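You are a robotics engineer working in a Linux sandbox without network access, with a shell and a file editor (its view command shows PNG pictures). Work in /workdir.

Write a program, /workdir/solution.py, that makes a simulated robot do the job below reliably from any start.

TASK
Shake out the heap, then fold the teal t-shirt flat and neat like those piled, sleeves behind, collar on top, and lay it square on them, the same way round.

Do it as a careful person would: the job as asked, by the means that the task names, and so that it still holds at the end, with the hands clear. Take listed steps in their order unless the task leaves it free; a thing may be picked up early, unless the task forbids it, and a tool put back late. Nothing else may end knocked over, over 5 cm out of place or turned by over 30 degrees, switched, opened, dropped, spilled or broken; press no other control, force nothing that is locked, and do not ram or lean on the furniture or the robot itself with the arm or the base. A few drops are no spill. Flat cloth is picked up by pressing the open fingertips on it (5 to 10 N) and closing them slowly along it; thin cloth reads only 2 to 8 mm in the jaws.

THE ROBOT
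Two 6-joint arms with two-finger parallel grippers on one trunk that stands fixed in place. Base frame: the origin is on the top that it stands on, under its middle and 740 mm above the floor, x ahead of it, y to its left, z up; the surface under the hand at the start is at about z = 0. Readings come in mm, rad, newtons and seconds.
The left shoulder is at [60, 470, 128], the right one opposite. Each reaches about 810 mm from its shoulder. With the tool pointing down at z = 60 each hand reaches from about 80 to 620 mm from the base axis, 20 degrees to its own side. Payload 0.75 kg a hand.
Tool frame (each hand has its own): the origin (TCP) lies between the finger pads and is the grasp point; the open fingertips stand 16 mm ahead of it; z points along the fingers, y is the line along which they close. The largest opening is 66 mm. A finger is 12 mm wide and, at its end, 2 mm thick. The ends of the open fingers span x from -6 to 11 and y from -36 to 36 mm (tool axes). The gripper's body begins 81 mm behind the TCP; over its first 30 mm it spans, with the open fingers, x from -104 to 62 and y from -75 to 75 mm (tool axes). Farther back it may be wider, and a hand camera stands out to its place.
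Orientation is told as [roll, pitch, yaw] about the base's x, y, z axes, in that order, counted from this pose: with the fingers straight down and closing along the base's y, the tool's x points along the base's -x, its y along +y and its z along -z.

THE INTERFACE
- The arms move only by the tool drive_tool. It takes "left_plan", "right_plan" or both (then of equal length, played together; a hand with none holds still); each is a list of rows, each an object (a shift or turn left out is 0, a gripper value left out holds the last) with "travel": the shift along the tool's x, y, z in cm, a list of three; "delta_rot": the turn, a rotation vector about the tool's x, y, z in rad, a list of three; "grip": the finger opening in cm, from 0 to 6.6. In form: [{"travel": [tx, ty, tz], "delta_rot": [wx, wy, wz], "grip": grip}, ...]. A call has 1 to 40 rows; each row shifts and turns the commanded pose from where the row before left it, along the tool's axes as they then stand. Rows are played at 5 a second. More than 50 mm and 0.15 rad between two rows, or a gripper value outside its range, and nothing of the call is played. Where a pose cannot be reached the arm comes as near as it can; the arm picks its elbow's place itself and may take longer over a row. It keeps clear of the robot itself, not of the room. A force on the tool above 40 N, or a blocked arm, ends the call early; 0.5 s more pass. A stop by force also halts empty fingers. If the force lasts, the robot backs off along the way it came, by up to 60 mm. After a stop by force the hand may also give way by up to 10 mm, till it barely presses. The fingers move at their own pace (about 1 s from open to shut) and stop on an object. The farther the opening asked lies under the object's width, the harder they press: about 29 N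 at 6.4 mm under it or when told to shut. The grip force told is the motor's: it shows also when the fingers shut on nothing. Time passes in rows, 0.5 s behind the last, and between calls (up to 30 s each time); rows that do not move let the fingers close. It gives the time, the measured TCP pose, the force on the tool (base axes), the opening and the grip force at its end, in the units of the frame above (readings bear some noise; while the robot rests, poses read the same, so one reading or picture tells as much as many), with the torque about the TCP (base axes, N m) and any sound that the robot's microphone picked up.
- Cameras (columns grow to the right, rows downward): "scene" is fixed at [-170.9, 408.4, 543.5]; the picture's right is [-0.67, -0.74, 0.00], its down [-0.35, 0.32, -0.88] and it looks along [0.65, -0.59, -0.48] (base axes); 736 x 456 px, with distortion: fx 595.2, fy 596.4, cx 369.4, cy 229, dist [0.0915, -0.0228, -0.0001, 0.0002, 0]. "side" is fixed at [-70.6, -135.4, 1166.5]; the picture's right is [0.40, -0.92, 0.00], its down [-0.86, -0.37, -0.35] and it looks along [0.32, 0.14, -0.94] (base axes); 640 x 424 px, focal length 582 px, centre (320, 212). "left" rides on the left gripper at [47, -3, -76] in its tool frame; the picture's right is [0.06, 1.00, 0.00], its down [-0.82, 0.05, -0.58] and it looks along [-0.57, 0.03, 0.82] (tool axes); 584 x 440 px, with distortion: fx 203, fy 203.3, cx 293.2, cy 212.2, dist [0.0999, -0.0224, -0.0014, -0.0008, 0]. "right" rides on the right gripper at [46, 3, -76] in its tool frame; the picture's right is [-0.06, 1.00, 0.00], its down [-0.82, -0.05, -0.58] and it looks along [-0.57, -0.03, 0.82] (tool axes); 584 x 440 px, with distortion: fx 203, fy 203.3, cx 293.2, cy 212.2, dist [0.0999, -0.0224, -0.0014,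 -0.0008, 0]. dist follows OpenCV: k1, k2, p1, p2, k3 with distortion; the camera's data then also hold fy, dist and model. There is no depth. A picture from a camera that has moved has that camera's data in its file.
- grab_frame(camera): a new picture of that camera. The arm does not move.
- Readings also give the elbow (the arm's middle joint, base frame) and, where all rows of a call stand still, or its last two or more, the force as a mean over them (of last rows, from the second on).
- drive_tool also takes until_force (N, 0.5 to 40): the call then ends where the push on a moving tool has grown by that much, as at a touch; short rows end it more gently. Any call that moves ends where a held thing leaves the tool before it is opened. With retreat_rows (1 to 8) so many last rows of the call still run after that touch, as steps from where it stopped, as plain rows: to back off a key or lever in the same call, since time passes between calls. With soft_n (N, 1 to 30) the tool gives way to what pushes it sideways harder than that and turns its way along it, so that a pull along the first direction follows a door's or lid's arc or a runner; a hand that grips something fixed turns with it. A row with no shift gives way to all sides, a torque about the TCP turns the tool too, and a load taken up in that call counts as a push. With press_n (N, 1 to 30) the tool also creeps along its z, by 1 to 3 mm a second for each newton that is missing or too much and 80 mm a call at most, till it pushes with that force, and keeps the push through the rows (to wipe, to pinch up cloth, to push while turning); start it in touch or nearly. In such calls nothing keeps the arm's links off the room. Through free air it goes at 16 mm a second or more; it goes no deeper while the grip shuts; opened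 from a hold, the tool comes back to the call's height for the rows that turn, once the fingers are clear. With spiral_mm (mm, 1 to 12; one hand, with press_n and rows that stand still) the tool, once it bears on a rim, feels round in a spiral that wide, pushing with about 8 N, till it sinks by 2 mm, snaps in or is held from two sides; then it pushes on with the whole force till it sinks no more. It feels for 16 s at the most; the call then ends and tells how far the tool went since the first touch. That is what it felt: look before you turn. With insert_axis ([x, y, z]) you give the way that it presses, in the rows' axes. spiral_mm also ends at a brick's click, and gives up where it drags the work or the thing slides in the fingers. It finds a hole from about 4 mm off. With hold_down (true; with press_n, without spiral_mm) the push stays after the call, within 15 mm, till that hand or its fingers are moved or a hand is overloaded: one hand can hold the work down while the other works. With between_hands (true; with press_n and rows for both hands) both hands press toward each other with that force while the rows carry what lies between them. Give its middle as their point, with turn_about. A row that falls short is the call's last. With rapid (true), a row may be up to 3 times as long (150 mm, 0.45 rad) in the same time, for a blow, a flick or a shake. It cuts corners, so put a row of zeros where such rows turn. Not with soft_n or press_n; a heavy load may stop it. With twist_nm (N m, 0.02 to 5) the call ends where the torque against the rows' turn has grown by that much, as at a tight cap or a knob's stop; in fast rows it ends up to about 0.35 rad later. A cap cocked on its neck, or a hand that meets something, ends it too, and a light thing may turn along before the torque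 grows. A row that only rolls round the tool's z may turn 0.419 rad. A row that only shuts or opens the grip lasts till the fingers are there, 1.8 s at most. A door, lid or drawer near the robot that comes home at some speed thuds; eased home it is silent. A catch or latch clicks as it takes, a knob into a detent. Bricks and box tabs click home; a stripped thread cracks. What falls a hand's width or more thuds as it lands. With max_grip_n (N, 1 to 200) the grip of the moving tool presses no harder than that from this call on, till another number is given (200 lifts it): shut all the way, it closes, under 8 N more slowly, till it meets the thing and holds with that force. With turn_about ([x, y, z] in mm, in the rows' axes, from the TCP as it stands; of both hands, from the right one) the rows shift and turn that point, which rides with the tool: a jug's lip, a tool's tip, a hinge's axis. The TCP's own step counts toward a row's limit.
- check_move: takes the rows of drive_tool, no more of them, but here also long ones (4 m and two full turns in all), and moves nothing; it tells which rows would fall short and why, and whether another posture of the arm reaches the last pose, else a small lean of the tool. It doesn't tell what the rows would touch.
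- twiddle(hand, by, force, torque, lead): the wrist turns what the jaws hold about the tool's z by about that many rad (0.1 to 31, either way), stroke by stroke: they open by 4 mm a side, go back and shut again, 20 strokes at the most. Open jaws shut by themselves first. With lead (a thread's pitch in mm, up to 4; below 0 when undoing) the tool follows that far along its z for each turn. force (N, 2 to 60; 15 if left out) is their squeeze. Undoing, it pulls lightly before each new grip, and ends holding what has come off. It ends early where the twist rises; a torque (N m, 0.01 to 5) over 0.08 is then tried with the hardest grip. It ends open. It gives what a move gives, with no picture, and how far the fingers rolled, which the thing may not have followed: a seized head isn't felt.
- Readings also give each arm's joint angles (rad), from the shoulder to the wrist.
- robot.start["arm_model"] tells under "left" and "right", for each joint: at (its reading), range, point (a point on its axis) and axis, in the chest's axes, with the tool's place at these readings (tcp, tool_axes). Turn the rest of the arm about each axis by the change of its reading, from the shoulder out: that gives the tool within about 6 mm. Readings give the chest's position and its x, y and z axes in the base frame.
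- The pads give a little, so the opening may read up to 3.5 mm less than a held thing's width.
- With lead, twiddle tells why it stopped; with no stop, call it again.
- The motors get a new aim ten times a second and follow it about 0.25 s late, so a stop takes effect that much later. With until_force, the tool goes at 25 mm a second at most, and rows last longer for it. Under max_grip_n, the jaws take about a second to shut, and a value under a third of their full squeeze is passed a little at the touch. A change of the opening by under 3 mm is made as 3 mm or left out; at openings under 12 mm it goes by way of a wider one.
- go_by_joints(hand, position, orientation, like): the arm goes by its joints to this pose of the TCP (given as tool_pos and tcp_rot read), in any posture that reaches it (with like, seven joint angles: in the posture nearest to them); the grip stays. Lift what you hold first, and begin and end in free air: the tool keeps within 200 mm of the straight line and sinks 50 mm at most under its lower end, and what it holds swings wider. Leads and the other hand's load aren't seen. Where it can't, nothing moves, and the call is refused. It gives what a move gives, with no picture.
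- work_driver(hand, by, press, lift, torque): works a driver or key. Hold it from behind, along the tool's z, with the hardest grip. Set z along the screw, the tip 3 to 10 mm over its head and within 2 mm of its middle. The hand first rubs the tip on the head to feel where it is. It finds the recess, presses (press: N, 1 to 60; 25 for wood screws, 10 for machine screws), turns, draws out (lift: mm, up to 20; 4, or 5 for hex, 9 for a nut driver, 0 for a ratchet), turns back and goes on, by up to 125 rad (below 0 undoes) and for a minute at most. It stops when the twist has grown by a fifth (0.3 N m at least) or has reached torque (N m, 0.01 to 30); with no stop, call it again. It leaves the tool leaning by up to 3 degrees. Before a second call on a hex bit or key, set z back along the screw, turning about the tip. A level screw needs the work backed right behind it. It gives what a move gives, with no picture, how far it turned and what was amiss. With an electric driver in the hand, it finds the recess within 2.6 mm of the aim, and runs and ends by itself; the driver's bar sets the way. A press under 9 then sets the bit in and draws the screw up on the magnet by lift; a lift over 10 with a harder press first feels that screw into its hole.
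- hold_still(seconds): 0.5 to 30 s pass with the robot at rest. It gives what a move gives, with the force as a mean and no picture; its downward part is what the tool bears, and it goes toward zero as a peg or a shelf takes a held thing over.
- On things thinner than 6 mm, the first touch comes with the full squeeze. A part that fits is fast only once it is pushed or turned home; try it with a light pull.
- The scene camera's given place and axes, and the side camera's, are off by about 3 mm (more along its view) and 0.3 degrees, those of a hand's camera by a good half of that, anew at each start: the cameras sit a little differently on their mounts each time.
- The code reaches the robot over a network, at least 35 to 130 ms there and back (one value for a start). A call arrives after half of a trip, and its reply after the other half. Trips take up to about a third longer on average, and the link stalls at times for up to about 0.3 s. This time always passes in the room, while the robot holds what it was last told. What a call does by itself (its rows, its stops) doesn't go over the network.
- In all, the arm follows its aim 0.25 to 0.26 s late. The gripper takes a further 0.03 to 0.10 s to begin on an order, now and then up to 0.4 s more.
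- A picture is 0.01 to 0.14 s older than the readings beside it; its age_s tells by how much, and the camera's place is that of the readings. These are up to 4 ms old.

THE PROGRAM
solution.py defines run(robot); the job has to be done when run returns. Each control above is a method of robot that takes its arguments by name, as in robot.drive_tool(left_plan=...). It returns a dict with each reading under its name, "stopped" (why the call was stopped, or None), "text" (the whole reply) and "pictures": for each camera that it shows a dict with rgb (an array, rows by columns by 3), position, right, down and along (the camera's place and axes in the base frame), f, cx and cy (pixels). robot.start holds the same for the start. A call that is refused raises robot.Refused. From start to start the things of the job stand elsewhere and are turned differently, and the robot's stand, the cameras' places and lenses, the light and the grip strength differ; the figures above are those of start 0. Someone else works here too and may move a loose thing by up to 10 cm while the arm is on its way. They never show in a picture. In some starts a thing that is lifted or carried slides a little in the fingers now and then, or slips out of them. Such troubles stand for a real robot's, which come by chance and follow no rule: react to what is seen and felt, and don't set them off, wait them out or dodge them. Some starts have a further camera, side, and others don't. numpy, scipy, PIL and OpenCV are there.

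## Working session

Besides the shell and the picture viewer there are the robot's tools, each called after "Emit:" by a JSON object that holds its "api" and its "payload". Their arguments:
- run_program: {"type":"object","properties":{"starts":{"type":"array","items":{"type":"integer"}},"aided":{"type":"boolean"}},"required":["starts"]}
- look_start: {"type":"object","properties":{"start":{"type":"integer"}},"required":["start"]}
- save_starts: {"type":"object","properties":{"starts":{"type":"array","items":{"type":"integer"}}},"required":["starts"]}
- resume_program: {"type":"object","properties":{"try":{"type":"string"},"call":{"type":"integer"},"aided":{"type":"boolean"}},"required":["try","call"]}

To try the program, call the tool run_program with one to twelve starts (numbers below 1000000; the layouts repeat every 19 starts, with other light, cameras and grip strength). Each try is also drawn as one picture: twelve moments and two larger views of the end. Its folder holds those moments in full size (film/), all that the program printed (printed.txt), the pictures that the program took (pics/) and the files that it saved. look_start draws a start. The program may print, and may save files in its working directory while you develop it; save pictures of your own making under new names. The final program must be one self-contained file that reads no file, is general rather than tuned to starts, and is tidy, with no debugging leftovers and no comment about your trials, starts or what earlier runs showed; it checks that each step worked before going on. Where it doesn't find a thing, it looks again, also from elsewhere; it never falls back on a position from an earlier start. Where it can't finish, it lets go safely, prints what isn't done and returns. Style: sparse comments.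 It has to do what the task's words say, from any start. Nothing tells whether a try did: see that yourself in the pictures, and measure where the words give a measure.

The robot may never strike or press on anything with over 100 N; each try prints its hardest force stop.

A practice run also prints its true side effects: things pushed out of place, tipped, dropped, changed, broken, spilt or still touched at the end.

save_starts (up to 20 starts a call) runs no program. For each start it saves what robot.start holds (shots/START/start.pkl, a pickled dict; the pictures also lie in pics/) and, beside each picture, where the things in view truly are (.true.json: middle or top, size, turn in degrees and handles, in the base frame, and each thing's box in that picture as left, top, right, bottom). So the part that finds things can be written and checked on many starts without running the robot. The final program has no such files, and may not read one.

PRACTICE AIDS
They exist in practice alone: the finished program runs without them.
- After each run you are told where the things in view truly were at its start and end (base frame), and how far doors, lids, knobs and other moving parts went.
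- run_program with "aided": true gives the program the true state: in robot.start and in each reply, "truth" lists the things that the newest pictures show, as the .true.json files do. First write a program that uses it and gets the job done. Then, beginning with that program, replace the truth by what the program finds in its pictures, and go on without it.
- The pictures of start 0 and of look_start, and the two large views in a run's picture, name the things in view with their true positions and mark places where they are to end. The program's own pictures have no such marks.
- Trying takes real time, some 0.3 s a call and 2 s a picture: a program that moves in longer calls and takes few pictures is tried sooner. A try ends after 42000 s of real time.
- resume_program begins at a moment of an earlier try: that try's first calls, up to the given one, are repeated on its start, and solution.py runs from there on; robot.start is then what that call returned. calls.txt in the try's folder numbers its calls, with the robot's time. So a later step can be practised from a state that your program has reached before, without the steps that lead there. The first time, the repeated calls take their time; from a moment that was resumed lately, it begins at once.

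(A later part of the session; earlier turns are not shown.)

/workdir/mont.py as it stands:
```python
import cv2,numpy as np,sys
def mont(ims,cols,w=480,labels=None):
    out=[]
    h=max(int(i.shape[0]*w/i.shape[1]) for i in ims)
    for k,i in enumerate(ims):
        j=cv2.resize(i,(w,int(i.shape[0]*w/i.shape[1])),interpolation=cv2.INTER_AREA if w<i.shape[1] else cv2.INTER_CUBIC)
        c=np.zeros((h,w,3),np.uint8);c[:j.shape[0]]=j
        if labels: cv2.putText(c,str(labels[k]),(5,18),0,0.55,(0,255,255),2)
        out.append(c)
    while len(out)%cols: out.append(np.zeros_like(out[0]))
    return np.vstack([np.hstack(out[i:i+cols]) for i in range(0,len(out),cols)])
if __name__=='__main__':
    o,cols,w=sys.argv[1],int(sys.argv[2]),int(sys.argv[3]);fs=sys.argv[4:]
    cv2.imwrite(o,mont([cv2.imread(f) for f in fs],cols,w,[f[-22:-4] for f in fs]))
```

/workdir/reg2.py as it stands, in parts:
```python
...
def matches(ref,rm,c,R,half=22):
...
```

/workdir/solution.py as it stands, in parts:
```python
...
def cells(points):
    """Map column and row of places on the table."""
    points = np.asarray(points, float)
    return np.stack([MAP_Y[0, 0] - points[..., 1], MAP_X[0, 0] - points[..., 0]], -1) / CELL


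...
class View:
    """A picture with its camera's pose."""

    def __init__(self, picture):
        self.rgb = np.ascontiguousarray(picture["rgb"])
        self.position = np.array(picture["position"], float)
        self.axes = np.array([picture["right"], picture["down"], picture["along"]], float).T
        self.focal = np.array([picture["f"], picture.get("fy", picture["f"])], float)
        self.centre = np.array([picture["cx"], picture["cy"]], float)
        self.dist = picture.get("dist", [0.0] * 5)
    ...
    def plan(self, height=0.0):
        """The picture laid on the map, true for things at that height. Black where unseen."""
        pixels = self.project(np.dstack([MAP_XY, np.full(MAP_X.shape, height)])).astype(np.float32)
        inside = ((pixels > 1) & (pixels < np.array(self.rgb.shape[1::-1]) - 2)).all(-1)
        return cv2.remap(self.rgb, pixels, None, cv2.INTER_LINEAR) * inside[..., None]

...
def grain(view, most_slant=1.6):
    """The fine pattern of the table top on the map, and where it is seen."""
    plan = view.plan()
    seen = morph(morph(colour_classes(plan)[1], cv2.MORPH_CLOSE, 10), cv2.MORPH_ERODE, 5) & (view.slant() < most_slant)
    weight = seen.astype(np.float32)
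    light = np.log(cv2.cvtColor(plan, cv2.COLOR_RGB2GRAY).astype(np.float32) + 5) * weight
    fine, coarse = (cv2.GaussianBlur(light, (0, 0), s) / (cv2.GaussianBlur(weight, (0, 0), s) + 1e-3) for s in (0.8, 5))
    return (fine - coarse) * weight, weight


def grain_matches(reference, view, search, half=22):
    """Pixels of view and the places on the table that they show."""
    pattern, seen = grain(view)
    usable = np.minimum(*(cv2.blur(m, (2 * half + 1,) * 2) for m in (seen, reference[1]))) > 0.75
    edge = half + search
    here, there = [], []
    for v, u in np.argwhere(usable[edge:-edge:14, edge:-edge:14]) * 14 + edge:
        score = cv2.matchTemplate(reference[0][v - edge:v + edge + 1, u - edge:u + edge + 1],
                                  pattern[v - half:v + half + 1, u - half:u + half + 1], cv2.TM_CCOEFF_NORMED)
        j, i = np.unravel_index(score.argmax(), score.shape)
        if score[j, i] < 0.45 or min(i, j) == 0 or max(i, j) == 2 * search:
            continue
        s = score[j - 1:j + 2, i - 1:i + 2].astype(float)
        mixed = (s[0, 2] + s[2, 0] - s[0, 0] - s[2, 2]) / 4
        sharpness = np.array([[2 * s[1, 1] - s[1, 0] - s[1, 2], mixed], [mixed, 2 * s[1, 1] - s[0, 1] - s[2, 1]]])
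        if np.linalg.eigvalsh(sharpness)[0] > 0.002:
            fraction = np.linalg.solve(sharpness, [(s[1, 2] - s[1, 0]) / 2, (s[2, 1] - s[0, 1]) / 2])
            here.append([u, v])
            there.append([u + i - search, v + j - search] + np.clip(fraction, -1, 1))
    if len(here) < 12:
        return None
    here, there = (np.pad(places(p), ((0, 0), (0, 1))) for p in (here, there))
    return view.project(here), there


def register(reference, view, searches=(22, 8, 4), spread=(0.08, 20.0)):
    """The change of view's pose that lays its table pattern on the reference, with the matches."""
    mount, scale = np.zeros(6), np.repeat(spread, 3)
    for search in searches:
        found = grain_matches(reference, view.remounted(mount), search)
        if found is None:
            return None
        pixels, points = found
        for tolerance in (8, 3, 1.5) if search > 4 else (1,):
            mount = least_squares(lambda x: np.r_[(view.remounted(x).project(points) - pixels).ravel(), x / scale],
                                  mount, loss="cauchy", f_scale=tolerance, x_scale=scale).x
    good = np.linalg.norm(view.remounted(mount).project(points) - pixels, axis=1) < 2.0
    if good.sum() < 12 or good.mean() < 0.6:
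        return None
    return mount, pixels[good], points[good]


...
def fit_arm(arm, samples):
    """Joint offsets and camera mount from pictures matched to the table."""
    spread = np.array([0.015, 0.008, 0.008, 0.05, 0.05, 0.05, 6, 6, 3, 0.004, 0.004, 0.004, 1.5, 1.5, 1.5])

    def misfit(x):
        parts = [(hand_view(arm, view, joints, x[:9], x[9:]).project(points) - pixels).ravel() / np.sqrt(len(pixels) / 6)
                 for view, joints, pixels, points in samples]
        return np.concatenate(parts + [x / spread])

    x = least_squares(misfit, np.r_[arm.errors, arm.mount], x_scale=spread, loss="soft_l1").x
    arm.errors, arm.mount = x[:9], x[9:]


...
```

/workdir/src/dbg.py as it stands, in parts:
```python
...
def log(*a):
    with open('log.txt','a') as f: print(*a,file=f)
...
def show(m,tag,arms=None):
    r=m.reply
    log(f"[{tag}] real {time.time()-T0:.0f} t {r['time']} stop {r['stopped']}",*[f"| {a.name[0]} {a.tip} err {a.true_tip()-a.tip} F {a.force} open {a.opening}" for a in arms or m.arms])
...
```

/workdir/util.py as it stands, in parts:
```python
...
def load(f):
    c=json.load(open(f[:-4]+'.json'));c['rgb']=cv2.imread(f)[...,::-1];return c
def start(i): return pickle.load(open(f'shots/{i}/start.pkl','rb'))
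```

```bash
cd /workdir; python - <<'E'
import os,pickle,numpy as np
ids=sorted(int(i) for i in os.listdir('shots'))
for i in ids:
    s=pickle.load(open(f'shots/{i}/start.pkl','rb'));p=s['pictures']
    if i>37: print(i,i%19,list(p),*[(np.round(p[c]['position']).astype(int).tolist(),round(p[c]['f']),p[c]['rgb'].shape[:2]) for c in ('side','scene') if c in p],p['left']['rgb'].shape[:2],round(p['left']['f']))
E
```

```text
101 6 ['scene', 'right', 'left', 'side'] ([10, 21, 1035], 452, (424, 640)) ([811, -482, 743], 595, (456, 736)) (440, 584) 203
257 10 ['scene', 'right', 'left', 'side'] ([119, -40, 866], 582, (424, 640)) ([-204, 452, 632], 595, (456, 736)) (440, 584) 203
388 8 ['scene', 'right', 'left', 'side'] ([-4, 170, 1231], 582, (424, 640)) ([-67, -472, 647], 595, (456, 736)) (440, 584) 203
512 18 ['scene', 'right', 'left', 'side'] ([53, -21, 1064], 424, (424, 640)) ([920, 158, 916], 541, (456, 736)) (440, 584) 203
777 17 ['scene', 'right', 'left', 'side'] ([662, 11, 1040], 478, (424, 640)) ([-194, -187, 892], 578, (456, 736)) (440, 584) 203
1006 18 ['scene', 'right', 'left', 'side'] ([174, -102, 1088], 333, (424, 640)) ([927, -21, 954], 521, (456, 736)) (440, 584) 203
1234 18 ['scene', 'right', 'left', 'side'] ([290, -61, 1085], 582, (424, 640)) ([896, -60, 918], 533, (456, 736)) (440, 584) 203
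2468 17 ['scene', 'right', 'left', 'side'] ([-6, -39, 1077], 428, (424, 640)) ([904, -478, 710], 595, (456, 736)) (440, 584) 203
4001 11 ['scene', 'right', 'left', 'side'] ([11, 47, 1193], 582, (424, 640)) ([-63, -342, 630], 595, (456, 736)) (440, 584) 203
5555 7 ['scene', 'right', 'left', 'side'] ([50, -194, 861], 582, (424, 640)) ([-122, 378, 655], 595, (456, 736)) (440, 584) 203
8080 5 ['scene', 'right', 'left', 'side'] ([32, -30, 859], 524, (424, 640)) ([698, 131, 590], 595, (456, 736)) (440, 584) 203
9999 5 ['scene', 'right', 'left', 'side'] ([11, 72, 848], 582, (424, 640)) ([633, 36, 682], 585, (456, 736)) (440, 584) 203
12345 14 ['scene', 'right', 'left', 'side'] ([24, 118, 855], 582, (424, 640)) ([790, 118, 528], 595, (456, 736)) (440, 584) 203
24680 18 ['scene', 'right', 'left', 'side'] ([703, -55, 1069], 459, (424, 640)) ([-113, -197, 949], 514, (456, 736)) (440, 584) 203
55555 18 ['scene', 'right', 'left', 'side'] ([508, 148, 1074], 582, (424, 640)) ([-162, -263, 868], 595, (456, 736)) (440, 584) 203
77001 13 ['scene', 'right', 'left', 'side'] ([128, 100, 1063], 314, (424, 640)) ([982, -332, 776], 595, (456, 736)) (440, 584) 203
100003 6 ['scene', 'right', 'left', 'side'] ([32, -44, 1021], 423, (424, 640)) ([1050, 311, 651], 595, (456, 736)) (440, 584) 203
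250250 1 ['scene', 'right', 'left', 'side'] ([28, 95, 880], 582, (424, 640)) ([729, -227, 666], 595, (456, 736)) (440, 584) 203
500001 16 ['scene', 'right', 'left', 'side'] ([-125, -222, 1184], 582, (424, 640)) ([18, 341, 792], 595, (456, 736)) (440, 584) 203
765432 17 ['scene', 'right', 'left', 'side'] ([27, 35, 1389], 582, (424, 640)) ([1027, 253, 763], 586, (456, 736)) (440, 584) 203
999999 10 ['scene', 'right', 'left', 'side'] ([-67, -85, 1159], 582, (424, 640)) ([-83, 380, 705], 595, (456, 736)) (440, 584) 203
```

```bash
cd /workdir; mkdir -p old; cp src/motion.py src/vision.py src/dbg.py old/; cat > src/motion.py <<'E'
import cv2
import numpy as np
from scipy import ndimage
from scipy.optimize import least_squares
from scipy.spatial.transform import Rotation as Rot

FINGERS_DOWN = np.diag([-1.0, 1.0, -1.0])
TIP = 16.0
OPEN = 66.0
UPRIGHT = np.zeros(2)
# Balls that cover a hand: x, y, z from the fingertips in tool axes, and radius.
HAND_BALLS = np.array([[0, 0, -10, 10], [0, 0, -55, 24], [0, 0, -118, 36], [0, 52, -112, 24], [0, -52, -112, 24],
                       [-76, 0, -125, 32], [42, 0, -112, 20], [0, 0, -170, 36], [0, 0, -216, 34]], float)
MAST_BALLS = np.array([[0, 0, 15, 52], [0, 0, 70, 36]] + [[0, 0, z, 22] for z in range(110, 700, 30)], float)


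class Setback(Exception):
    """A step did not work."""


def norm(v):
    return float(np.linalg.norm(v))


def unit(v):
    return np.asarray(v, float) / max(norm(v), 1e-9)


def heading(angle):
    return np.array([np.cos(angle), np.sin(angle)])


def bearing(v):
    return float(np.arctan2(v[1], v[0]))


def wrap(angle):
    return (angle + np.pi) % (2 * np.pi) - np.pi


def perp(v):
    return np.array([-v[1], v[0]])


def at(xy, z):
    return np.array([xy[0], xy[1], z], float)


def turn(vector):
    return cv2.Rodrigues(np.asarray(vector, float))[0]


def turn_between(a, b):
    return Rot.from_matrix(a.T @ b).as_rotvec()


def tool_axes(yaw, lean):
    """Fingers down, turned by yaw, then swung toward the level vector lean by its length."""
    return turn([lean[1], -lean[0], 0.0]) @ turn([0.0, 0.0, yaw]) @ FINGERS_DOWN


def gap(a, b):
    return float((np.linalg.norm(a[:, None, :3] - b[:, :3], axis=-1) - a[:, None, 3] - b[:, 3]).min())


class Arm:
    """One arm's geometry, calibration and aim. Places are those of the fingertips."""

    def __init__(self, name, start):
        self.name = name
        model = start["arm_model"][name]
        points = np.array(model["point"])
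        self.shoulder = points[1] + start["chest position"]
        self.side = np.sign(self.shoulder[1])
        self.upper = norm(points[3] - points[1])
        self.fore = norm(points[5] - points[3])
        self.hand = norm(model["tcp"] - points[5]) + TIP
        self.fixed = np.r_[MAST_BALLS, [[*self.shoulder[:2], 35, 70], [*self.shoulder, 55]]]
        self.errors = np.zeros(9)
        self.mount = np.zeros(6)
        self.note(start)
        self.command = self.reading
        self.adopt(*self.reading)
        self.grip = self.opening if self.opening > 15 else 0.0

    def note(self, reply):
        axes = Rot.from_euler("xyz", reply[self.name + "_tcp_rot"]).as_matrix() @ FINGERS_DOWN
        self.reading = (reply[self.name + "_tool_pos"] + TIP * axes[:, 2], axes)
        self.opening = reply[self.name + "_opening"]
        self.force = np.array(reply[self.name + "_wrist_force"])

    def adopt(self, tip, axes):
        self.tip = tip
        self.lean = unit(axes[:2, 2]) * np.arccos(np.clip(-axes[2, 2], -1, 1))
        rest = tool_axes(0.0, self.lean).T @ axes
        middle = self.azimuth(tip)
        self.yaw = middle + wrap(np.arctan2(rest[0, 1], rest[0, 0]) - middle)

    def holds(self):
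        return self.grip == 0 and 0.7 < self.opening < 30

    def azimuth(self, place):
        return bearing(np.asarray(place)[:2] - self.shoulder[:2])

    def distance(self, place):
        return norm(np.asarray(place)[:2] - self.shoulder[:2])

    def elbow_and_wrist(self, tip, axes):
        d = tip - self.hand * axes[:, 2] - self.shoulder
        span = norm(d)
        bend = np.arccos(np.clip((self.upper**2 + span**2 - self.fore**2) / (2 * self.upper * span), -1, 1))
        rise = np.arctan2(norm(d[:2]), d[2]) - bend
        return self.shoulder + at(unit(d[:2]) * np.sin(rise), np.cos(rise)) * self.upper, self.shoulder + d

    def balls(self, tip, axes):
        elbow, wrist = self.elbow_and_wrist(tip, axes)
        forearm = np.c_[np.linspace(wrist, elbow, 7)[1:], np.full(6, 30.0)]
        return np.r_[np.c_[tip + HAND_BALLS[:, :3] @ axes.T, HAND_BALLS[:, 3]], forearm]

    def joints(self, tip, axes):
        elbow, wrist = self.elbow_and_wrist(tip, axes)
        across, along = at(perp(heading(self.azimuth(wrist))), 0.0), unit(wrist - elbow)
        return [(np.array([0.0, 0.0, 1.0]), self.shoulder), (across, self.shoulder), (across, elbow),
                (along, wrist), (unit(np.cross(along, axes[:, 2])), wrist), (axes[:, 2], wrist)]

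    def correction(self, joints, errors):
        """The rigid motion from where the hand is read to where it truly is."""
        rotation, shift = np.eye(3), errors[6:9].copy()
        for (axis, point), error in zip(joints, errors):
            step = turn(axis * error)
            shift += rotation @ (point - step @ point)
            rotation = rotation @ step
        return rotation, shift

    def true_tip(self):
        rotation, shift = self.correction(self.joints(*self.reading), self.errors)
        return rotation @ self.reading[0] + shift

    def strain(self, tip, axes):
        """Above zero where the pose is out of comfortable reach."""
        elbow, wrist = self.elbow_and_wrist(tip, axes)
        span = norm(wrist - self.shoulder)
        bend = np.arccos(np.clip(unit(wrist - elbow) @ axes[:, 2], -1, 1))
        return max((span - (self.upper + self.fore - 18)) / 100, bend - 2.05)

    def reach(self, height):
        """How far from the shoulder the fingertips get at that height, with the hand stretched out."""
        return np.sqrt((self.upper + self.fore + self.hand - 30)**2 - (height - self.shoulder[2])**2)

    def axes_for(self, tip, yaw, lean):
        """The tool's axes, leaning further from the shoulder where tip is otherwise out of reach."""
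        if self.strain(tip, tool_axes(yaw, lean)) <= 0:
            return tool_axes(yaw, lean)
        out = heading(self.azimuth(tip))
        straight = out * np.arctan2(self.distance(tip), self.shoulder[2] - tip[2])
        low, high = 0.0, 1.0
        for _ in range(10):
            mid = (low + high) / 2
            axes = tool_axes(yaw, lean + mid * (straight - lean))
            low, high = (mid, high) if self.strain(tip, axes) > 0 else (low, mid)
        return tool_axes(yaw, lean + high * (straight - lean))

    def command_for(self, tip, yaw, lean):
        axes = self.axes_for(tip, yaw, lean)
        rotation, shift = self.correction(self.joints(tip, axes), self.errors)
        return rotation.T @ (tip - shift), rotation.T @ axes

    def yaw_closing(self, direction, place, prefer=0.0):
        """The yaw that closes the fingers along direction, nearest to the wrist's middle plus prefer."""
        middle = self.azimuth(place) + prefer
        return middle + wrap(2 * (bearing(direction) - np.pi / 2 - middle)) / 2

    def route(self, tip, **end):
        """Steps to tip that swerve round the mast and the arm's own base."""
        count = max(1, int(norm(tip - self.tip) / 90))
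        steps = []
        for t in np.arange(1, count + 1) / count:
            place = self.tip + t * (tip - self.tip)
            for centre in (np.zeros(2), self.shoulder[:2]):
                first, last = (min(200.0, norm(p[:2] - centre)) for p in (self.tip, tip))
                radius = min(200.0, first + 300 * t, last + 300 * (1 - t))
                place[:2] = centre + unit(place[:2] - centre) * max(radius, norm(place[:2] - centre))
            steps.append({"tip": place, **{k: getattr(self, k) + t * (v - getattr(self, k)) for k, v in end.items()}})
        return steps

    def leg(self, step, count):
        """Rows from the present aim to that of step, the poses on the way, and the state after them."""
        tip, yaw = np.asarray(step.get("tip", self.tip), float), step.get("yaw", self.yaw)
        lean, grip = np.asarray(step.get("lean", self.lean), float), step.get("grip", self.grip)
        last_tip, last_axes = self.command
        first_tip, first_axes = self.command_for(self.tip, self.yaw, self.lean)
        lag, twist = last_tip - first_tip, turn_between(first_axes, last_axes)
        rows, poses = [], []
        for t in np.arange(1, count + 1) / count:
            place, axes = self.command_for(self.tip + t * (tip - self.tip), self.yaw + t * (yaw - self.yaw),
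                                           self.lean + t * (lean - self.lean))
            place, axes = place + (1 - t) * lag, axes @ turn((1 - t) * twist)
            travel = place - last_tip - TIP * (axes[:, 2] - last_axes[:, 2])
            rows.append({"travel": (last_axes.T @ travel / 10).tolist(),
                         "delta_rot": turn_between(last_axes, axes).tolist(),
                         "grip": float(np.clip(grip, 0, OPEN)) / 10})
            poses.append((place, axes))
            last_tip, last_axes = place, axes
        return rows, poses, (tip, yaw, lean, grip, (last_tip, last_axes))

    def state(self):
        return self.tip, self.yaw, self.lean, self.grip, self.command

    def restore(self, state):
        self.tip, self.yaw, self.lean, self.grip, self.command = state


class Mover:
    def __init__(self, robot):
        self.robot = robot
        self.arms = (Arm("left", robot.start), Arm("right", robot.start))
        self.reply = robot.start

    def clearance(self, poses):
        """The least gap between the arms at these poses, and from them to the rest of the robot."""
        balls = [arm.balls(*pose) for arm, pose in poses.items()]
        gaps = [gap(b, arm.fixed) for b, arm in zip(balls, poses)]
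        return min(gaps + [gap(*balls)] if len(balls) == 2 else gaps)

    def rows_for(self, paths, speed, rapid):
        most_travel, most_turn = (148.0, 0.44) if rapid else (49.5, 0.148)
        plans = {arm: [] for arm in paths}
        least = min(0.0, self.clearance({arm: arm.command for arm in self.arms}) - 3)
        for k in range(max(map(len, paths.values()))):
            steps = {arm: path[k] if k < len(path) else {} for arm, path in paths.items()}
            count = 1
            for arm, step in steps.items():
                way = norm(step.get("tip", arm.tip) - arm.tip)
                count = max(count, step.get("rows", 1), int(np.ceil(5 * way / step.get("speed", speed))))
            while True:
                legs = {arm: arm.leg(step, count) for arm, step in steps.items()}
                excess = max(max(norm(row["delta_rot"]) / most_turn, 10 * norm(row["travel"]) / most_travel)
                             for leg in legs.values() for row in leg[0])
                if excess <= 1:
                    break
                if count > 120:
                    raise Setback("no smooth way for the arm")
                count = max(count + 1, int(count * min(excess, 3)))
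            for i in range(count):
                if self.clearance({arm: legs[arm][1][i] if arm in legs else arm.command for arm in self.arms}) < least:
                    raise Setback("an arm would touch the robot")
            for arm, (rows, _, state) in legs.items():
                plans[arm] += rows
                arm.restore(state)
        return plans

    def go(self, paths, speed=240.0, **options):
        """Play paths together. A path is a list of steps: dicts of tip, yaw, lean, grip, rows and speed."""
        before = [arm.state() for arm in self.arms]
        try:
            plans = self.rows_for(paths, speed, options.get("rapid"))
        except Setback:
            for arm, state in zip(self.arms, before):
                arm.restore(state)
            raise
        total = max(map(len, plans.values()))
        size = int(np.ceil(total / np.ceil(total / 40)))
        for first in range(0, total, size):
            self.reply = self.robot.drive_tool(
                **{arm.name + "_plan": rows[first:first + size] for arm, rows in plans.items()}, **options)
            for arm in self.arms:
                arm.note(self.reply)
            if self.reply["stopped"]:
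                for arm in paths:
                    arm.command = arm.reading
                    arm.adopt(arm.true_tip(), arm.reading[1])
                    arm.grip = arm.opening if arm.opening > 15 else 0.0
                raise Setback(f"the move was stopped ({self.reply['stopped']})")

    def settle(self, arms):
        """In free air, take what the hands are off their aims as a fault of the commands."""
        for arm in arms:
            error = arm.true_tip() - arm.tip
            error[2] -= np.clip(error[2], -25, 14)
            turned = norm(turn_between(arm.command[1], arm.reading[1])) > 0.15
            arm.command = (arm.command[0] + error, arm.reading[1] if turned else arm.command[1])
E
grep -h -i "left the tool\|stopped" runs/00[3-7]*/log.txt runs/00[3-7]*/printed.txt 2>/dev/null | grep -v "stop None" | cut -c1-260 | head -5; grep -h "stop [^N]" runs/*/log.txt runs/*/printed.txt | cut -c1-200 | head
```

```text
[taut] real 213 t 44.6 stop stopped in row 4 (left hand): the force on the tool changed by as much as was asked; the commanded pose now lies on the row's line, as far along as the tool got | l [251.3 231.6 400.1] err [0. 0. 0.] F [-3.2 -3.4 -6.8] open 4.0 | r 
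[shut] real 295 t 64.3 stop stopped in row 5 (left hand): the held thing left the tool; the commanded pose is now the measured one | l [371.4 135.5   2.9] err [0. 0. 0.] F [-1.6  3.4  0.8] open 6.5 | r [ 428.6 -128.5    4.9] err [0. 0. 0.] F [6.  5.6 3.5] open
[taut] real 216 t 43.0 stop stopped in row 4 (right hand): the held thing left the tool; the commanded pose is now the measured one | l [265.3 243.8 399.6] err [0. 0. 0.] F [-0.3  0.1  0.3] open 2.8 | r [ 262.1 -243.8  400.2] err [0. 0. 0.] F [-1.1  0.  -1.2] 
[pressed] real 307 t 60.2 stop stopped in row 23 (left hand): the force on the tool passed its limit at 48 N (the readings are from after the stop) (hand on the other arm); the commanded pose is now the measured one | l [263.7 192.4  22.7] err [0. 0. 0.] F [-2
[up] real 406 t 65.5 stop stopped in row 8 (left hand): the held thing left the tool; the commanded pose is now the measured one | l [370.1 138.  111.1] err [0. 0. 0.] F [ 3.2 -5.6  2.5] open 0.0 | r [ 374.  -138.7  117.4] err [0. 0. 0.] F [2.3 1.  1.5] open 7
[taut] real 213 t 44.6 stop stopped in row 4 (left hand): the force on the tool changed by as much as was asked; the commanded pose now lies on the row's line, as far along as the tool got | l [251.3 
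[shut] real 295 t 64.3 stop stopped in row 5 (left hand): the held thing left the tool; the commanded pose is now the measured one | l [371.4 135.5   2.9] err [0. 0. 0.] F [-1.6  3.4  0.8] open 6.5 | 
[taut] real 216 t 43.0 stop stopped in row 4 (right hand): the held thing left the tool; the commanded pose is now the measured one | l [265.3 243.8 399.6] err [0. 0. 0.] F [-0.3  0.1  0.3] open 2.8 |
[pressed] real 307 t 60.2 stop stopped in row 23 (left hand): the force on the tool passed its limit at 48 N (the readings are from after the stop) (hand on the other arm); the commanded pose is now t
[up] real 406 t 65.5 stop stopped in row 8 (left hand): the held thing left the tool; the commanded pose is now the measured one | l [370.1 138.  111.1] err [0. 0. 0.] F [ 3.2 -5.6  2.5] open 0.0 | r 
```

```bash
cd /workdir; python - <<'E'
s=open('src/motion.py').read()
s=s.replace("import cv2\n","import re\n\nimport cv2\n",1)
s=s.replace("        plans = {arm: [] for arm in paths}\n","        plans, aims = {arm: [] for arm in paths}, []\n")
s=s.replace("""                arm.restore(state)
        return plans
""","""                arm.restore(state)
            aims += [(k, {arm: dict(zip(("tip", "yaw", "lean", "grip"), arm.state())) for arm in paths})] * count
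        return plans, aims
""")
a=s.index("    def go(self");b=s.index("    def settle")
s=s[:a]+'''    def go(self, paths, speed=240.0, **options):
        """Play paths together. A path is a list of steps: dicts of tip, yaw, lean, grip, rows and speed."""
        before = [arm.state() for arm in self.arms]
        try:
            plans, aims = self.rows_for(paths, speed, options.get("rapid"))
        except Setback:
            for arm, state in zip(self.arms, before):
                arm.restore(state)
            raise
        size = int(np.ceil(len(aims) / np.ceil(len(aims) / 40)))
        for first in range(0, len(aims), size):
            self.reply = self.robot.drive_tool(
                **{arm.name + "_plan": rows[first:first + size] for arm, rows in plans.items()}, **options)
            for arm in self.arms:
                arm.note(self.reply)
            why = self.reply["stopped"]
            if not why:
                continue
            row = re.search(r"row (\\d+)", why)
            k, aim = aims[min(first + (int(row[1]) - 1 if row else 0), len(aims) - 1)]
            for arm in paths:
                arm.command, arm.grip = arm.reading, aim[arm]["grip"]
                arm.adopt(arm.true_tip(), arm.reading[1])
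            # Cloth that only settles in the jaws stops a move too.
            if "left the tool" in why and all(arm.holds() for arm in paths if arm.grip == 0):
                return self.go({arm: [aim[arm]] + path[k + 1:] for arm, path in paths.items()}, speed, **options)
            raise Setback(why.split(";")[0])

'''+s[b:]
open('src/motion.py','w').write(s)
E
cat > src/vision.py <<'E'


CELL = 2.0
MAP_X, MAP_Y = np.meshgrid(np.arange(800, -440, -CELL), np.arange(760, -760, -CELL), indexing="ij")
MAP_XY = np.stack([MAP_X, MAP_Y], -1)


def cells(points):
    """Map column and row of places on the table."""
    points = np.asarray(points, float)
    return np.stack([MAP_Y[0, 0] - points[..., 1], MAP_X[0, 0] - points[..., 0]], -1) / CELL


def places(pixels):
    pixels = np.asarray(pixels, float)
    return np.stack([MAP_X[0, 0] - CELL * pixels[..., 1], MAP_Y[0, 0] - CELL * pixels[..., 0]], -1)


def sample(field, points):
    u, v = np.moveaxis(cells(points), -1, 0)
    return ndimage.map_coordinates(field, [np.ravel(v), np.ravel(u)], output=float, order=1,
                                   mode="nearest").reshape(np.shape(u))


def morph(mask, operation, radius):
    size = 2 * int(round(radius / CELL)) + 1
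    disc = cv2.getStructuringElement(cv2.MORPH_ELLIPSE, (size, size))
    return cv2.morphologyEx(mask.astype(np.uint8), operation, disc) > 0


def area(mask):
    return float(mask.sum()) * CELL**2


def patches(mask, least):
    """The connected parts of mask that have at least that area, largest first."""
    labels, _ = ndimage.label(mask)
    sizes = np.bincount(labels.ravel())[1:] * CELL**2
    return [labels == k + 1 for k in np.argsort(-sizes) if sizes[k] >= least]


def hull(points):
    mask = np.zeros(MAP_X.shape, np.uint8)
    cv2.fillConvexPoly(mask, cv2.convexHull(np.round(cells(points)).astype(np.int32)), 1)
    return mask > 0


def depth_inside(mask):
    """The distance to mask's edge, below zero outside."""
    inside, outside = (cv2.distanceTransform(m.astype(np.uint8), cv2.DIST_L2, 0) for m in (mask, ~mask))
    return np.where(mask, inside - 0.5, 0.5 - outside) * CELL


def near(centre, radius):
    return np.hypot(MAP_X - centre[0], MAP_Y - centre[1]) < radius


def is_teal(rgb):
    r, g, b = np.moveaxis(rgb.astype(np.float32), -1, 0)
    return (g - r > 0.09 * (g + r) + 4) & (b > 0.4 * g) & (b < 1.4 * g)


def warmth(rgb):
    r, g, b = np.moveaxis(rgb.astype(np.float32), -1, 0)
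    return (r - b) / (r + b + 20) * (r > g)


class View:
    """A picture with its camera's pose."""

    def __init__(self, picture):
        self.rgb = np.ascontiguousarray(picture["rgb"])
        self.position = np.array(picture["position"], float)
        self.axes = np.array([picture["right"], picture["down"], picture["along"]], float).T
        self.focal = np.array([picture["f"], picture.get("fy", picture["f"])], float)
        self.centre = np.array([picture["cx"], picture["cy"]], float)
        self.dist = picture.get("dist", [0.0] * 5)
        warm = warmth(self.rgb)
        self.wood_warmth = 0.5 * float(np.percentile(np.r_[warm[warm > 0.12], 0.3], 65))

    def moved(self, rotation, shift, mount=np.zeros(6)):
        view = object.__new__(View)
        view.__dict__.update(self.__dict__)
        view.position = rotation @ (self.position + self.axes @ mount[3:]) + shift
        view.axes = rotation @ self.axes @ turn(mount[:3])
        return view

    def remounted(self, mount):
        return self.moved(np.eye(3), 0.0, mount)

    def project(self, points):
        d = (np.asarray(points, float) - self.position) @ self.axes
        depth = np.maximum(d[..., 2], 1e-3)
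        x, y = d[..., 0] / depth, d[..., 1] / depth
        k1, k2, p1, p2, k3 = self.dist
        behind = x * x + y * y > 3.0
        r2 = np.minimum(x * x + y * y, 3.0)
        gain = 1 + r2 * (k1 + r2 * (k2 + r2 * k3))
        pixels = np.stack([x * gain + 2 * p1 * x * y + p2 * (r2 + 2 * x * x),
                           y * gain + 2 * p2 * x * y + p1 * (r2 + 2 * y * y)], -1) * self.focal + self.centre
        pixels[behind] = -99.0
        return pixels

    def plan(self, height=0.0, most_slant=1.6):
        """The picture laid on the map, true for things at that height. Black where unseen."""
        within = near(self.position, most_slant * (self.position[2] - height))
        pixels = np.full(MAP_XY.shape, -99, np.float32)
        pixels[within] = self.project(np.pad(MAP_XY[within], ((0, 0), (0, 1)), constant_values=height))
        inside = ((pixels > 1) & (pixels < np.array(self.rgb.shape[1::-1]) - 2)).all(-1)
        return cv2.remap(self.rgb, pixels, None, cv2.INTER_LINEAR) * inside[..., None]

    def cast(self, points, height):
        """Where points appear on the plan for that height."""
        rays = np.asarray(points, float) - self.position
        return self.position[:2] + rays[..., :2] * (height - self.position[2]) / rays[..., 2:]

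    def is_wood(self, plan):
        return warmth(plan) > self.wood_warmth


def grain(view, most_slant=1.6):
    """The fine pattern of the table top on the map, and where it is seen."""
    plan = view.plan(0.0, most_slant)
    wood = morph(view.is_wood(plan), cv2.MORPH_CLOSE, 10)
    weight = (morph(wood, cv2.MORPH_ERODE, 5) & ~morph(is_teal(plan), cv2.MORPH_DILATE, 12)).astype(np.float32)
    light = np.log(cv2.cvtColor(plan, cv2.COLOR_RGB2GRAY).astype(np.float32) + 5) * weight
    fine, coarse = (cv2.GaussianBlur(light, (0, 0), s) / (cv2.GaussianBlur(weight, (0, 0), s) + 1e-3) for s in (0.8, 5))
    return (fine - coarse) * weight, weight


def grain_matches(reference, view, search, half=22):
    """Pixels of view and the places on the table that they show."""
    pattern, seen = grain(view)
    usable = np.minimum(*(cv2.blur(m, (2 * half + 1,) * 2) for m in (seen, reference[1]))) > 0.75
    edge = half + search
    here, there = [], []
    for v, u in np.argwhere(usable[edge:-edge:14, edge:-edge:14]) * 14 + edge:
        score = cv2.matchTemplate(reference[0][v - edge:v + edge + 1, u - edge:u + edge + 1],
                                  pattern[v - half:v + half + 1, u - half:u + half + 1], cv2.TM_CCOEFF_NORMED)
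        j, i = np.unravel_index(score.argmax(), score.shape)
        if score[j, i] < 0.45 or min(i, j) == 0 or max(i, j) == 2 * search:
            continue
        s = score[j - 1:j + 2, i - 1:i + 2].astype(float)
        mixed = (s[0, 2] + s[2, 0] - s[0, 0] - s[2, 2]) / 4
        sharpness = np.array([[2 * s[1, 1] - s[1, 0] - s[1, 2], mixed], [mixed, 2 * s[1, 1] - s[0, 1] - s[2, 1]]])
        if np.linalg.eigvalsh(sharpness)[0] > 0.002:
            fraction = np.linalg.solve(sharpness, [(s[1, 2] - s[1, 0]) / 2, (s[2, 1] - s[0, 1]) / 2])
            here.append([u, v])
            there.append([u + i - search, v + j - search] + np.clip(fraction, -1, 1))
    if len(here) < 12:
        return None
    here, there = (np.pad(places(p), ((0, 0), (0, 1))) for p in (here, there))
    return view.project(here), there


def register(reference, view, searches=(22, 8, 4), spread=(0.08, 20.0)):
    """The change of view's pose that lays its table pattern on the reference, with the matches."""
    mount, scale = np.zeros(6), np.repeat(spread, 3)
    for search in searches:
        found = grain_matches(reference, view.remounted(mount), search)
        if found is None:
            return None
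        pixels, points = found
        for tolerance in (8, 3, 1.5) if search > 4 else (1,):
            mount = least_squares(lambda x: np.r_[(view.remounted(x).project(points) - pixels).ravel(), x / scale],
                                  mount, loss="cauchy", f_scale=tolerance, x_scale=scale).x
    good = np.linalg.norm(view.remounted(mount).project(points) - pixels, axis=1) < 2.0
    if good.sum() < 12 or good.mean() < 0.6:
        return None
    return mount, pixels[good], points[good]


def hand_view(arm, view, joints, errors, mount):
    return view.moved(*arm.correction(joints, errors), mount)


def fit_arm(arm, samples):
    """Joint offsets and camera mount from pictures matched to the table."""
    spread = np.array([0.015, 0.008, 0.008, 0.05, 0.05, 0.05, 6, 6, 3, 0.004, 0.004, 0.004, 1.5, 1.5, 1.5])

    def misfit(x):
        parts = [(hand_view(arm, view, joints, x[:9], x[9:]).project(points) - pixels).ravel() / np.sqrt(len(pixels) / 6)
                 for view, joints, pixels, points in samples]
        return np.concatenate(parts + [x / spread])

    x = least_squares(misfit, np.r_[arm.errors, arm.mount], x_scale=spread, loss="soft_l1").x
    arm.errors, arm.mount = x[:9], x[9:]


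class Sight:
    """What several views together show at one height: cloth is what one sees teal and none sees as table."""

    def __init__(self, views, height, pile=None):
        self.views = views
        teal, self.wood, self.white = (np.zeros(MAP_X.shape, bool) for _ in range(3))
        self.seen = near((0, 0), 60)
        for view in views:
            plan = view.plan(height, 1.3)
            clear = ~morph(hull(view.cast(pile.corners(), height)), cv2.MORPH_DILATE, 5) if pile else True
            green = is_teal(plan)
            print_ = prints(plan, green)
            teal |= (green | print_) & clear
            self.white |= print_ & clear
            self.wood |= morph(view.is_wood(plan) & ~print_, cv2.MORPH_OPEN, 2)
            self.seen |= green | (plan.max(-1) > 75)
        self.seen |= self.wood
        self.teal = morph(ndimage.binary_fill_holes(teal & ~self.wood), cv2.MORPH_OPEN, 4)
        self.cloth = (patches(self.teal, 5000) or [np.zeros_like(teal)])[0]
        self.points = MAP_XY[self.cloth]
        self.depth = depth_inside(self.cloth)


def prints(plan, teal):
    """Where a plan shows the flower print: white petals on the cloth and what they enclose."""
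    bright = plan.min(-1) > 2.2 * np.median(np.r_[plan[teal].min(-1), 30]) + 15
    found = np.zeros_like(teal)
    labels, _ = ndimage.label(ndimage.binary_fill_holes(morph(teal, cv2.MORPH_CLOSE, 2)) & ~teal)
    for k, box in enumerate(ndimage.find_objects(labels)):
        hole = labels[box] == k + 1
        if 200 < area(hole) < 12000 and bright[box][hole].mean() > 0.45:
            found[box] |= hole
    return found


class Eyes:
    """The cameras. Hand pictures are tied to one another by the grain of the table."""

    POSES = [(300, 260, 230, -0.9, -0.1, 0.2), (250, 170, 190, -2.0, 0.1, 0.2), (330, 160, 210, -2.3, -0.1, -0.25),
             (150, 190, 190, -1.2, -0.25, 0.1), (200, 160, 200, 0.0, -0.3, -0.3), (300, 230, 340, -0.6, 0.25, -0.1),
             (140, 300, 280, -1.9, -0.2, -0.3), (360, 400, 300, 0.0, 0.2, 0.0)]

    def __init__(self, mover):
        self.mover = mover
        self.overhead = ["side"] if "side" in mover.reply["pictures"] else []
        self.atlas = None

    def grab(self, camera):
        return View(self.mover.robot.grab_frame(camera=camera)["pictures"][camera])

    def extend(self, view):
        pattern, seen = grain(view, 1.2)
        self.atlas = np.where(self.atlas[1] > 0, self.atlas[0], pattern), np.maximum(self.atlas[1], seen)

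    def calibrate(self):
        """Measure how far each hand truly lies from its readings. Returns the views taken."""
        arms = self.mover.arms
        self.mover.go({arm: arm.route(at(arm.shoulder + [210, 30 * arm.side, 0], 300), yaw=0.3 * arm.side,
                                      lean=UPRIGHT, grip=OPEN) for arm in arms})
        fixed = [self.grab(camera) for camera in self.overhead + ["scene"]]
        self.atlas = grain(fixed[0], 2.5)
        shots = {arm: [] for arm in arms}
        for x, y, z, yaw, *lean in self.POSES:
            self.mover.go({arm: [dict(tip=np.array([x, y * arm.side, z]), yaw=yaw * arm.side,
                                      lean=np.multiply(lean, [1, arm.side])), {}] for arm in arms})
            for arm in arms:
                shots[arm].append((self.grab(arm.name), arm.joints(*arm.reading)))
        for _ in range(2):
            views = []
            for arm in arms:
                samples = []
                for view, joints in shots[arm]:
                    guess = hand_view(arm, view, joints, arm.errors, arm.mount)
                    found = register(self.atlas, guess)
                    if found:
                        samples.append((view, joints, *found[1:]))
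                        views.append(guess.remounted(found[0]))
                fit_arm(arm, samples)
            for view in views:
                self.extend(view)
        return fixed + (views or [hand_view(arm, *shot, arm.errors, arm.mount) for arm in arms for shot in shots[arm]])

    def from_hand(self, arm):
        view = hand_view(arm, self.grab(arm.name), arm.joints(*arm.reading), arm.errors, arm.mount)
        found = register(self.atlas, view, (8, 4), (0.01, 3.0))
        if found:
            view = view.remounted(found[0])
            self.extend(view)
        return view

    def glance(self, arms):
        return [self.from_hand(arm) for arm in arms] + [self.grab(camera) for camera in self.overhead]

    def perch(self, arm, centre, height, back, swing):
        """Steps to a pose from which the hand's camera looks down on centre."""
        angle = arm.azimuth(centre) + swing * arm.side
        radius = np.clip(arm.distance(centre) - back, 190, 430)
        place = arm.shoulder[:2] + radius * heading(angle)
        place = unit(place) * max(norm(place), 210)
        tilt = np.arctan2(norm(centre - place) + 47, height + 92) - 0.15
        yaw = arm.azimuth(place) + wrap(bearing(centre - place) - arm.azimuth(place))
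        rise = [dict(tip=at(arm.tip, 130))] if arm.tip[2] < 125 else []
        return rise, dict(tip=at(place, height), yaw=yaw, lean=unit(centre - place) * min(tilt, 0.6), grip=OPEN)

    def look(self, centre, arms=None, height=360.0, back=200.0, swing=0.0):
        arms = arms or self.mover.arms
        poses = {arm: self.perch(arm, np.asarray(centre, float), height, back, swing) for arm in arms}
        if any(rise for rise, _ in poses.values()):
            self.mover.go({arm: rise for arm, (rise, _) in poses.items() if rise})
        self.mover.go({arm: arm.route(**pose) + [{}] for arm, (_, pose) in poses.items()})
        self.mover.settle(arms)
        return self.glance(arms)
E
cat > src/shapes.py <<'E'


# Half of the spread shirt's outline: distance from the hem, distance from the middle line.
HALF_SHIRT = np.array([(0, 0), (2, 157), (253, 159), (254, 196), (330, 237), (388, 158), (416, 100), (434, 51), (423, 0)])
SHIRT_LENGTH = 434.0
BODY_HALF = 158.0


def trace(corners, step=12.0):
    return np.concatenate([np.linspace(a, b, int(norm(b - a) / step) + 1, endpoint=False)
                           for a, b in zip(corners[:-1], corners[1:])])


SHIRT_OUTLINE = trace(np.r_[HALF_SHIRT, HALF_SHIRT[-2::-1] * [1, -1]].astype(float))


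def grid(along, across, count=(8, 12)):
    return np.stack(np.meshgrid(np.linspace(*along, count[0]), np.linspace(*across, count[1])), -1).reshape(-1, 2)


class Frame:
    """Axes on the table. For the shirt they start at the hem's middle and point to the collar and to the left."""

    def __init__(self, origin, angle):
        self.origin, self.angle = np.asarray(origin, float), float(angle)
        self.along = heading(angle)
        self.across = perp(self.along)

    def place(self, coords):
        return self.origin + np.asarray(coords, float) @ np.array([self.along, self.across])

    def coords(self, points):
        return (points - self.origin) @ np.array([self.along, self.across]).T


def fit_outline(depth, outline, guesses):
    """The frame that lays outline best on the edge of a shape, and its cost."""
    fits = [least_squares(lambda x: sample(depth, Frame(x[:2], x[2]).place(outline)), [*guess.origin, guess.angle],
                          loss="cauchy", f_scale=5, x_scale=(1, 1, 0.005), diff_step=None, max_nfev=40)
            for guess in guesses]
    best = min(fits, key=lambda fit: fit.cost)
    return Frame(best.x[:2], wrap(best.x[2])), best.cost / len(outline)


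def extreme(points, direction, band=4.0):
    reach = points @ unit(direction)
    return points[reach > reach.max() - band].mean(0)


def borders(coords, low, high):
    """The median right and left border of a shape between two distances along its frame."""
    rows = [coords[(coords[:, 0] >= s) & (coords[:, 0] < s + 6), 1] for s in np.arange(low, high, 6)]
    ends = [(row.min(), row.max()) for row in rows if len(row)]
    if not ends:
        raise Setback("the cloth is not where it should be")
    return np.median(ends, axis=0)


def sharp_corners(sight, chord=36.0, widest=2.45):
    """The convex corners of the cloth's outline, each with the direction into the cloth."""
    contour = max(cv2.findContours(sight.cloth.astype(np.uint8), cv2.RETR_EXTERNAL, cv2.CHAIN_APPROX_NONE)[0], key=len)
    line = ndimage.gaussian_filter1d(places(contour[:, 0]), 1.5, axis=0, mode="wrap")
    span = int(chord / CELL / 1.1)
    a, b = (np.roll(line, shift, 0) - line for shift in (span, -span))
    a, b = (v / np.maximum(np.linalg.norm(v, axis=1, keepdims=True), 1e-6) for v in (a, b))
    angle = np.where(sample(sight.depth, line + 12 * (a + b)) > 0, np.arccos(np.clip((a * b).sum(1), -1, 1)), np.pi)
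    peaks = (angle < widest) & (angle == ndimage.minimum_filter1d(angle, 2 * span + 1, mode="wrap"))
    return [(line[k], unit(a[k] + b[k])) for k in np.flatnonzero(peaks)]


def hem_likeness(sight, a, b):
    """How much the outline from corner a to corner b is like the hem, with the body lying to its left."""
    half = norm(b - a) / 2
    frame = Frame((a + b) / 2, bearing(perp(b - a)))

    def covered(along, across):
        return (sample(sight.depth, frame.place(grid(along, across))) > 0).mean()

    edge = covered((16, 40), (25 - half, half - 25)) * (1 - covered((-45, -20), (-half, half)))
    flanks = [(0.5 + 0.5 * covered((30, 130), (s * (half - 50), s * (half - 22))))
              * (1 - 0.5 * covered((0, 130), (s * (half + 22), s * (half + 45)))) for s in (1, -1)]
    return edge * np.sqrt(np.prod(flanks)) - max(295 - 2 * half, 2 * half - 322, 0) / 150


class Pile(Frame):
    """The pile: its axes start at its middle and point from the collars to the fold."""

    def __init__(self, origin, angle, length=222.0, width=180.0, height=42.0):
        super().__init__(origin, angle)
        self.length, self.width, self.height = length, width, height
        self.flower = self.place((45, 0))

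    def corners(self):
        return np.array([at(self.place((s * self.length / 2, v * self.width / 2)), z)
                         for s in (1, -1) for v in (1, -1) for z in (0, self.height)])

    def footprint(self):
        return hull(self.corners()[:, :2])


def flowers(view, height):
    """The middles of the whole flower prints that view shows, taken to lie at that height."""
    plan = view.plan(height, 2.5)
    return [MAP_XY[patch].mean(0) for patch in patches(prints(plan, is_teal(plan)), 2200)]


def locate_flower(views, guess, radius=70.0):
    """The point nearest to the lines of sight to the flower at about guess, or None if no view shows it."""
    matrix, target, seen = np.diag([0, 0, 2e-3]), np.array([0, 0, 2e-3 * guess[2]]), False
    for view in views:
        for place in flowers(view, guess[2]):
            if norm(place - guess[:2]) < radius:
                ray = unit(at(place, guess[2]) - view.position)
                across = np.eye(3) - np.outer(ray, ray)
                matrix, target, seen = matrix + across, target + across @ view.position, True
    return np.linalg.solve(matrix, target) if seen else None


def fit_pile(views, flower):
    """The pile under that flower, and how ill its outline fits."""
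    sight = Sight(views, 0.7 * flower[2])
    depth = depth_inside(sight.teal & near(flower, 200))
    outline = trace(np.array([(-105, 90), (111, 90), (111, -90), (-105, -90), (-105, 90)], float))
    guesses = [Frame(flower[:2] - 45 * heading(angle), angle) for angle in np.arange(0, 2 * np.pi, np.pi / 12)]
    guesses.sort(key=lambda guess: np.minimum(abs(sample(depth, guess.place(outline))), 20).mean())
    frame, cost = fit_outline(depth, outline, guesses[:1])
    coords = frame.coords(MAP_XY[depth > 0])
    coords = coords[(abs(coords) < (135, 110)).all(1)]
    right, left = borders(coords, -80, 80)
    front, back = borders(coords[:, ::-1], -66, 66)
    front = min(front, *(borders(coords[:, ::-1], v - 9, v + 9)[0] for v in (-52, 52)))
    pile = Pile(frame.place(((front + back) / 2, (left + right) / 2)), frame.angle, back - front, left - right, flower[2])
    pile.flower = flower[:2]
    return pile, cost


def table_top(views):
    """The table on the map: the hull of what most views show as wood around the robot."""
    votes = np.zeros(MAP_X.shape)
    for view in views:
        plan = view.plan(0.0, 1.5)
        wood = view.is_wood(plan)
        votes += 1.5 * wood - (~wood & ~is_teal(plan) & (plan.max(-1) > 75))
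    wood = morph(morph(votes > 0, cv2.MORPH_CLOSE, 6), cv2.MORPH_OPEN, 16)
    parts = [part for part in patches(wood, 10000) if area(part & near((80, 0), 300)) > 5000]
    if not parts:
        raise Setback("the table is not seen")
    return hull(MAP_XY[np.any(parts, axis=0)])
E
python - <<'E'
exec(open('/workdir/src/motion.py').read());exec(open('/workdir/src/vision.py').read());exec(open('/workdir/src/shapes.py').read())
import os,pickle,sys;sys.path.insert(0,'/workdir')
from mont import mont
ims=[]
for i in sorted(int(i) for i in os.listdir('/workdir/shots'))[20:60:2]:
    s=pickle.load(open(f'/workdir/shots/{i}/start.pkl','rb'))
    for c in ('left','side'):
        v=View(s['pictures'][c]);im=v.rgb[...,::-1].copy();t=is_teal(v.rgb);w=v.is_wood(v.rgb);p=prints(v.rgb,t)
        im[t]=im[t]*.4+(150,0,0);im[w&~p]=im[w&~p]*.4+(0,0,150);im[p]=(0,255,0);ims.append(im)
cv2.imwrite('/workdir/v/a.png',mont(ims,8,190))
E
```

```text
(no output)
```

View /workdir/v/a.png

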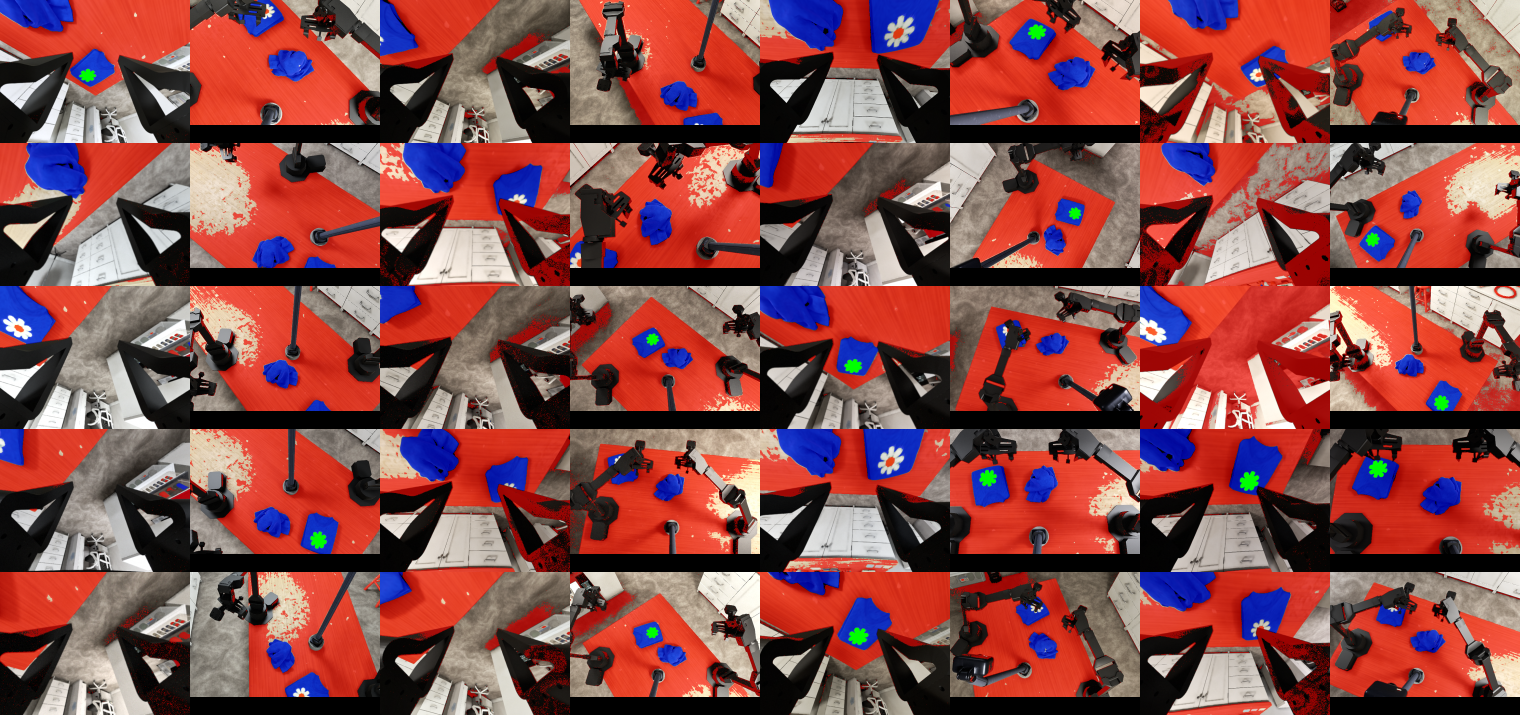

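```bash
cd /workdir; python - <<'E'
s=open('src/vision.py').read()
s=s.replace("return (r - b) / (r + b + 20) * (r > g)","return (r - b) * (r >= g)")
s=s.replace("0.5 * float(np.percentile(np.r_[warm[warm > 0.12], 0.3], 65))","0.43 * float(np.percentile(np.r_[warm[warm > 35], 100], 65))")
open('src/vision.py','w').write(s)
E
cat > cls.py <<'E'
exec(open('/workdir/src/motion.py').read());exec(open('/workdir/src/vision.py').read());exec(open('/workdir/src/shapes.py').read())
import os,pickle,sys;sys.path.insert(0,'/workdir')
from mont import mont
ims=[]
for i in sorted(int(i) for i in os.listdir('/workdir/shots'))[20:60:2]:
    s=pickle.load(open(f'/workdir/shots/{i}/start.pkl','rb'))
    for c in ('left','side'):
        v=View(s['pictures'][c]);im=v.rgb[...,::-1].copy();t=is_teal(v.rgb);w=v.is_wood(v.rgb);p=prints(v.rgb,t)
        im[t]=im[t]*.4+(150,0,0);im[w&~p]=im[w&~p]*.4+(0,0,150);im[p]=(0,255,0);ims.append(im)
cv2.imwrite('/workdir/v/a.png',mont(ims,8,170))
E
python cls.py
```

```text
(no output)
```

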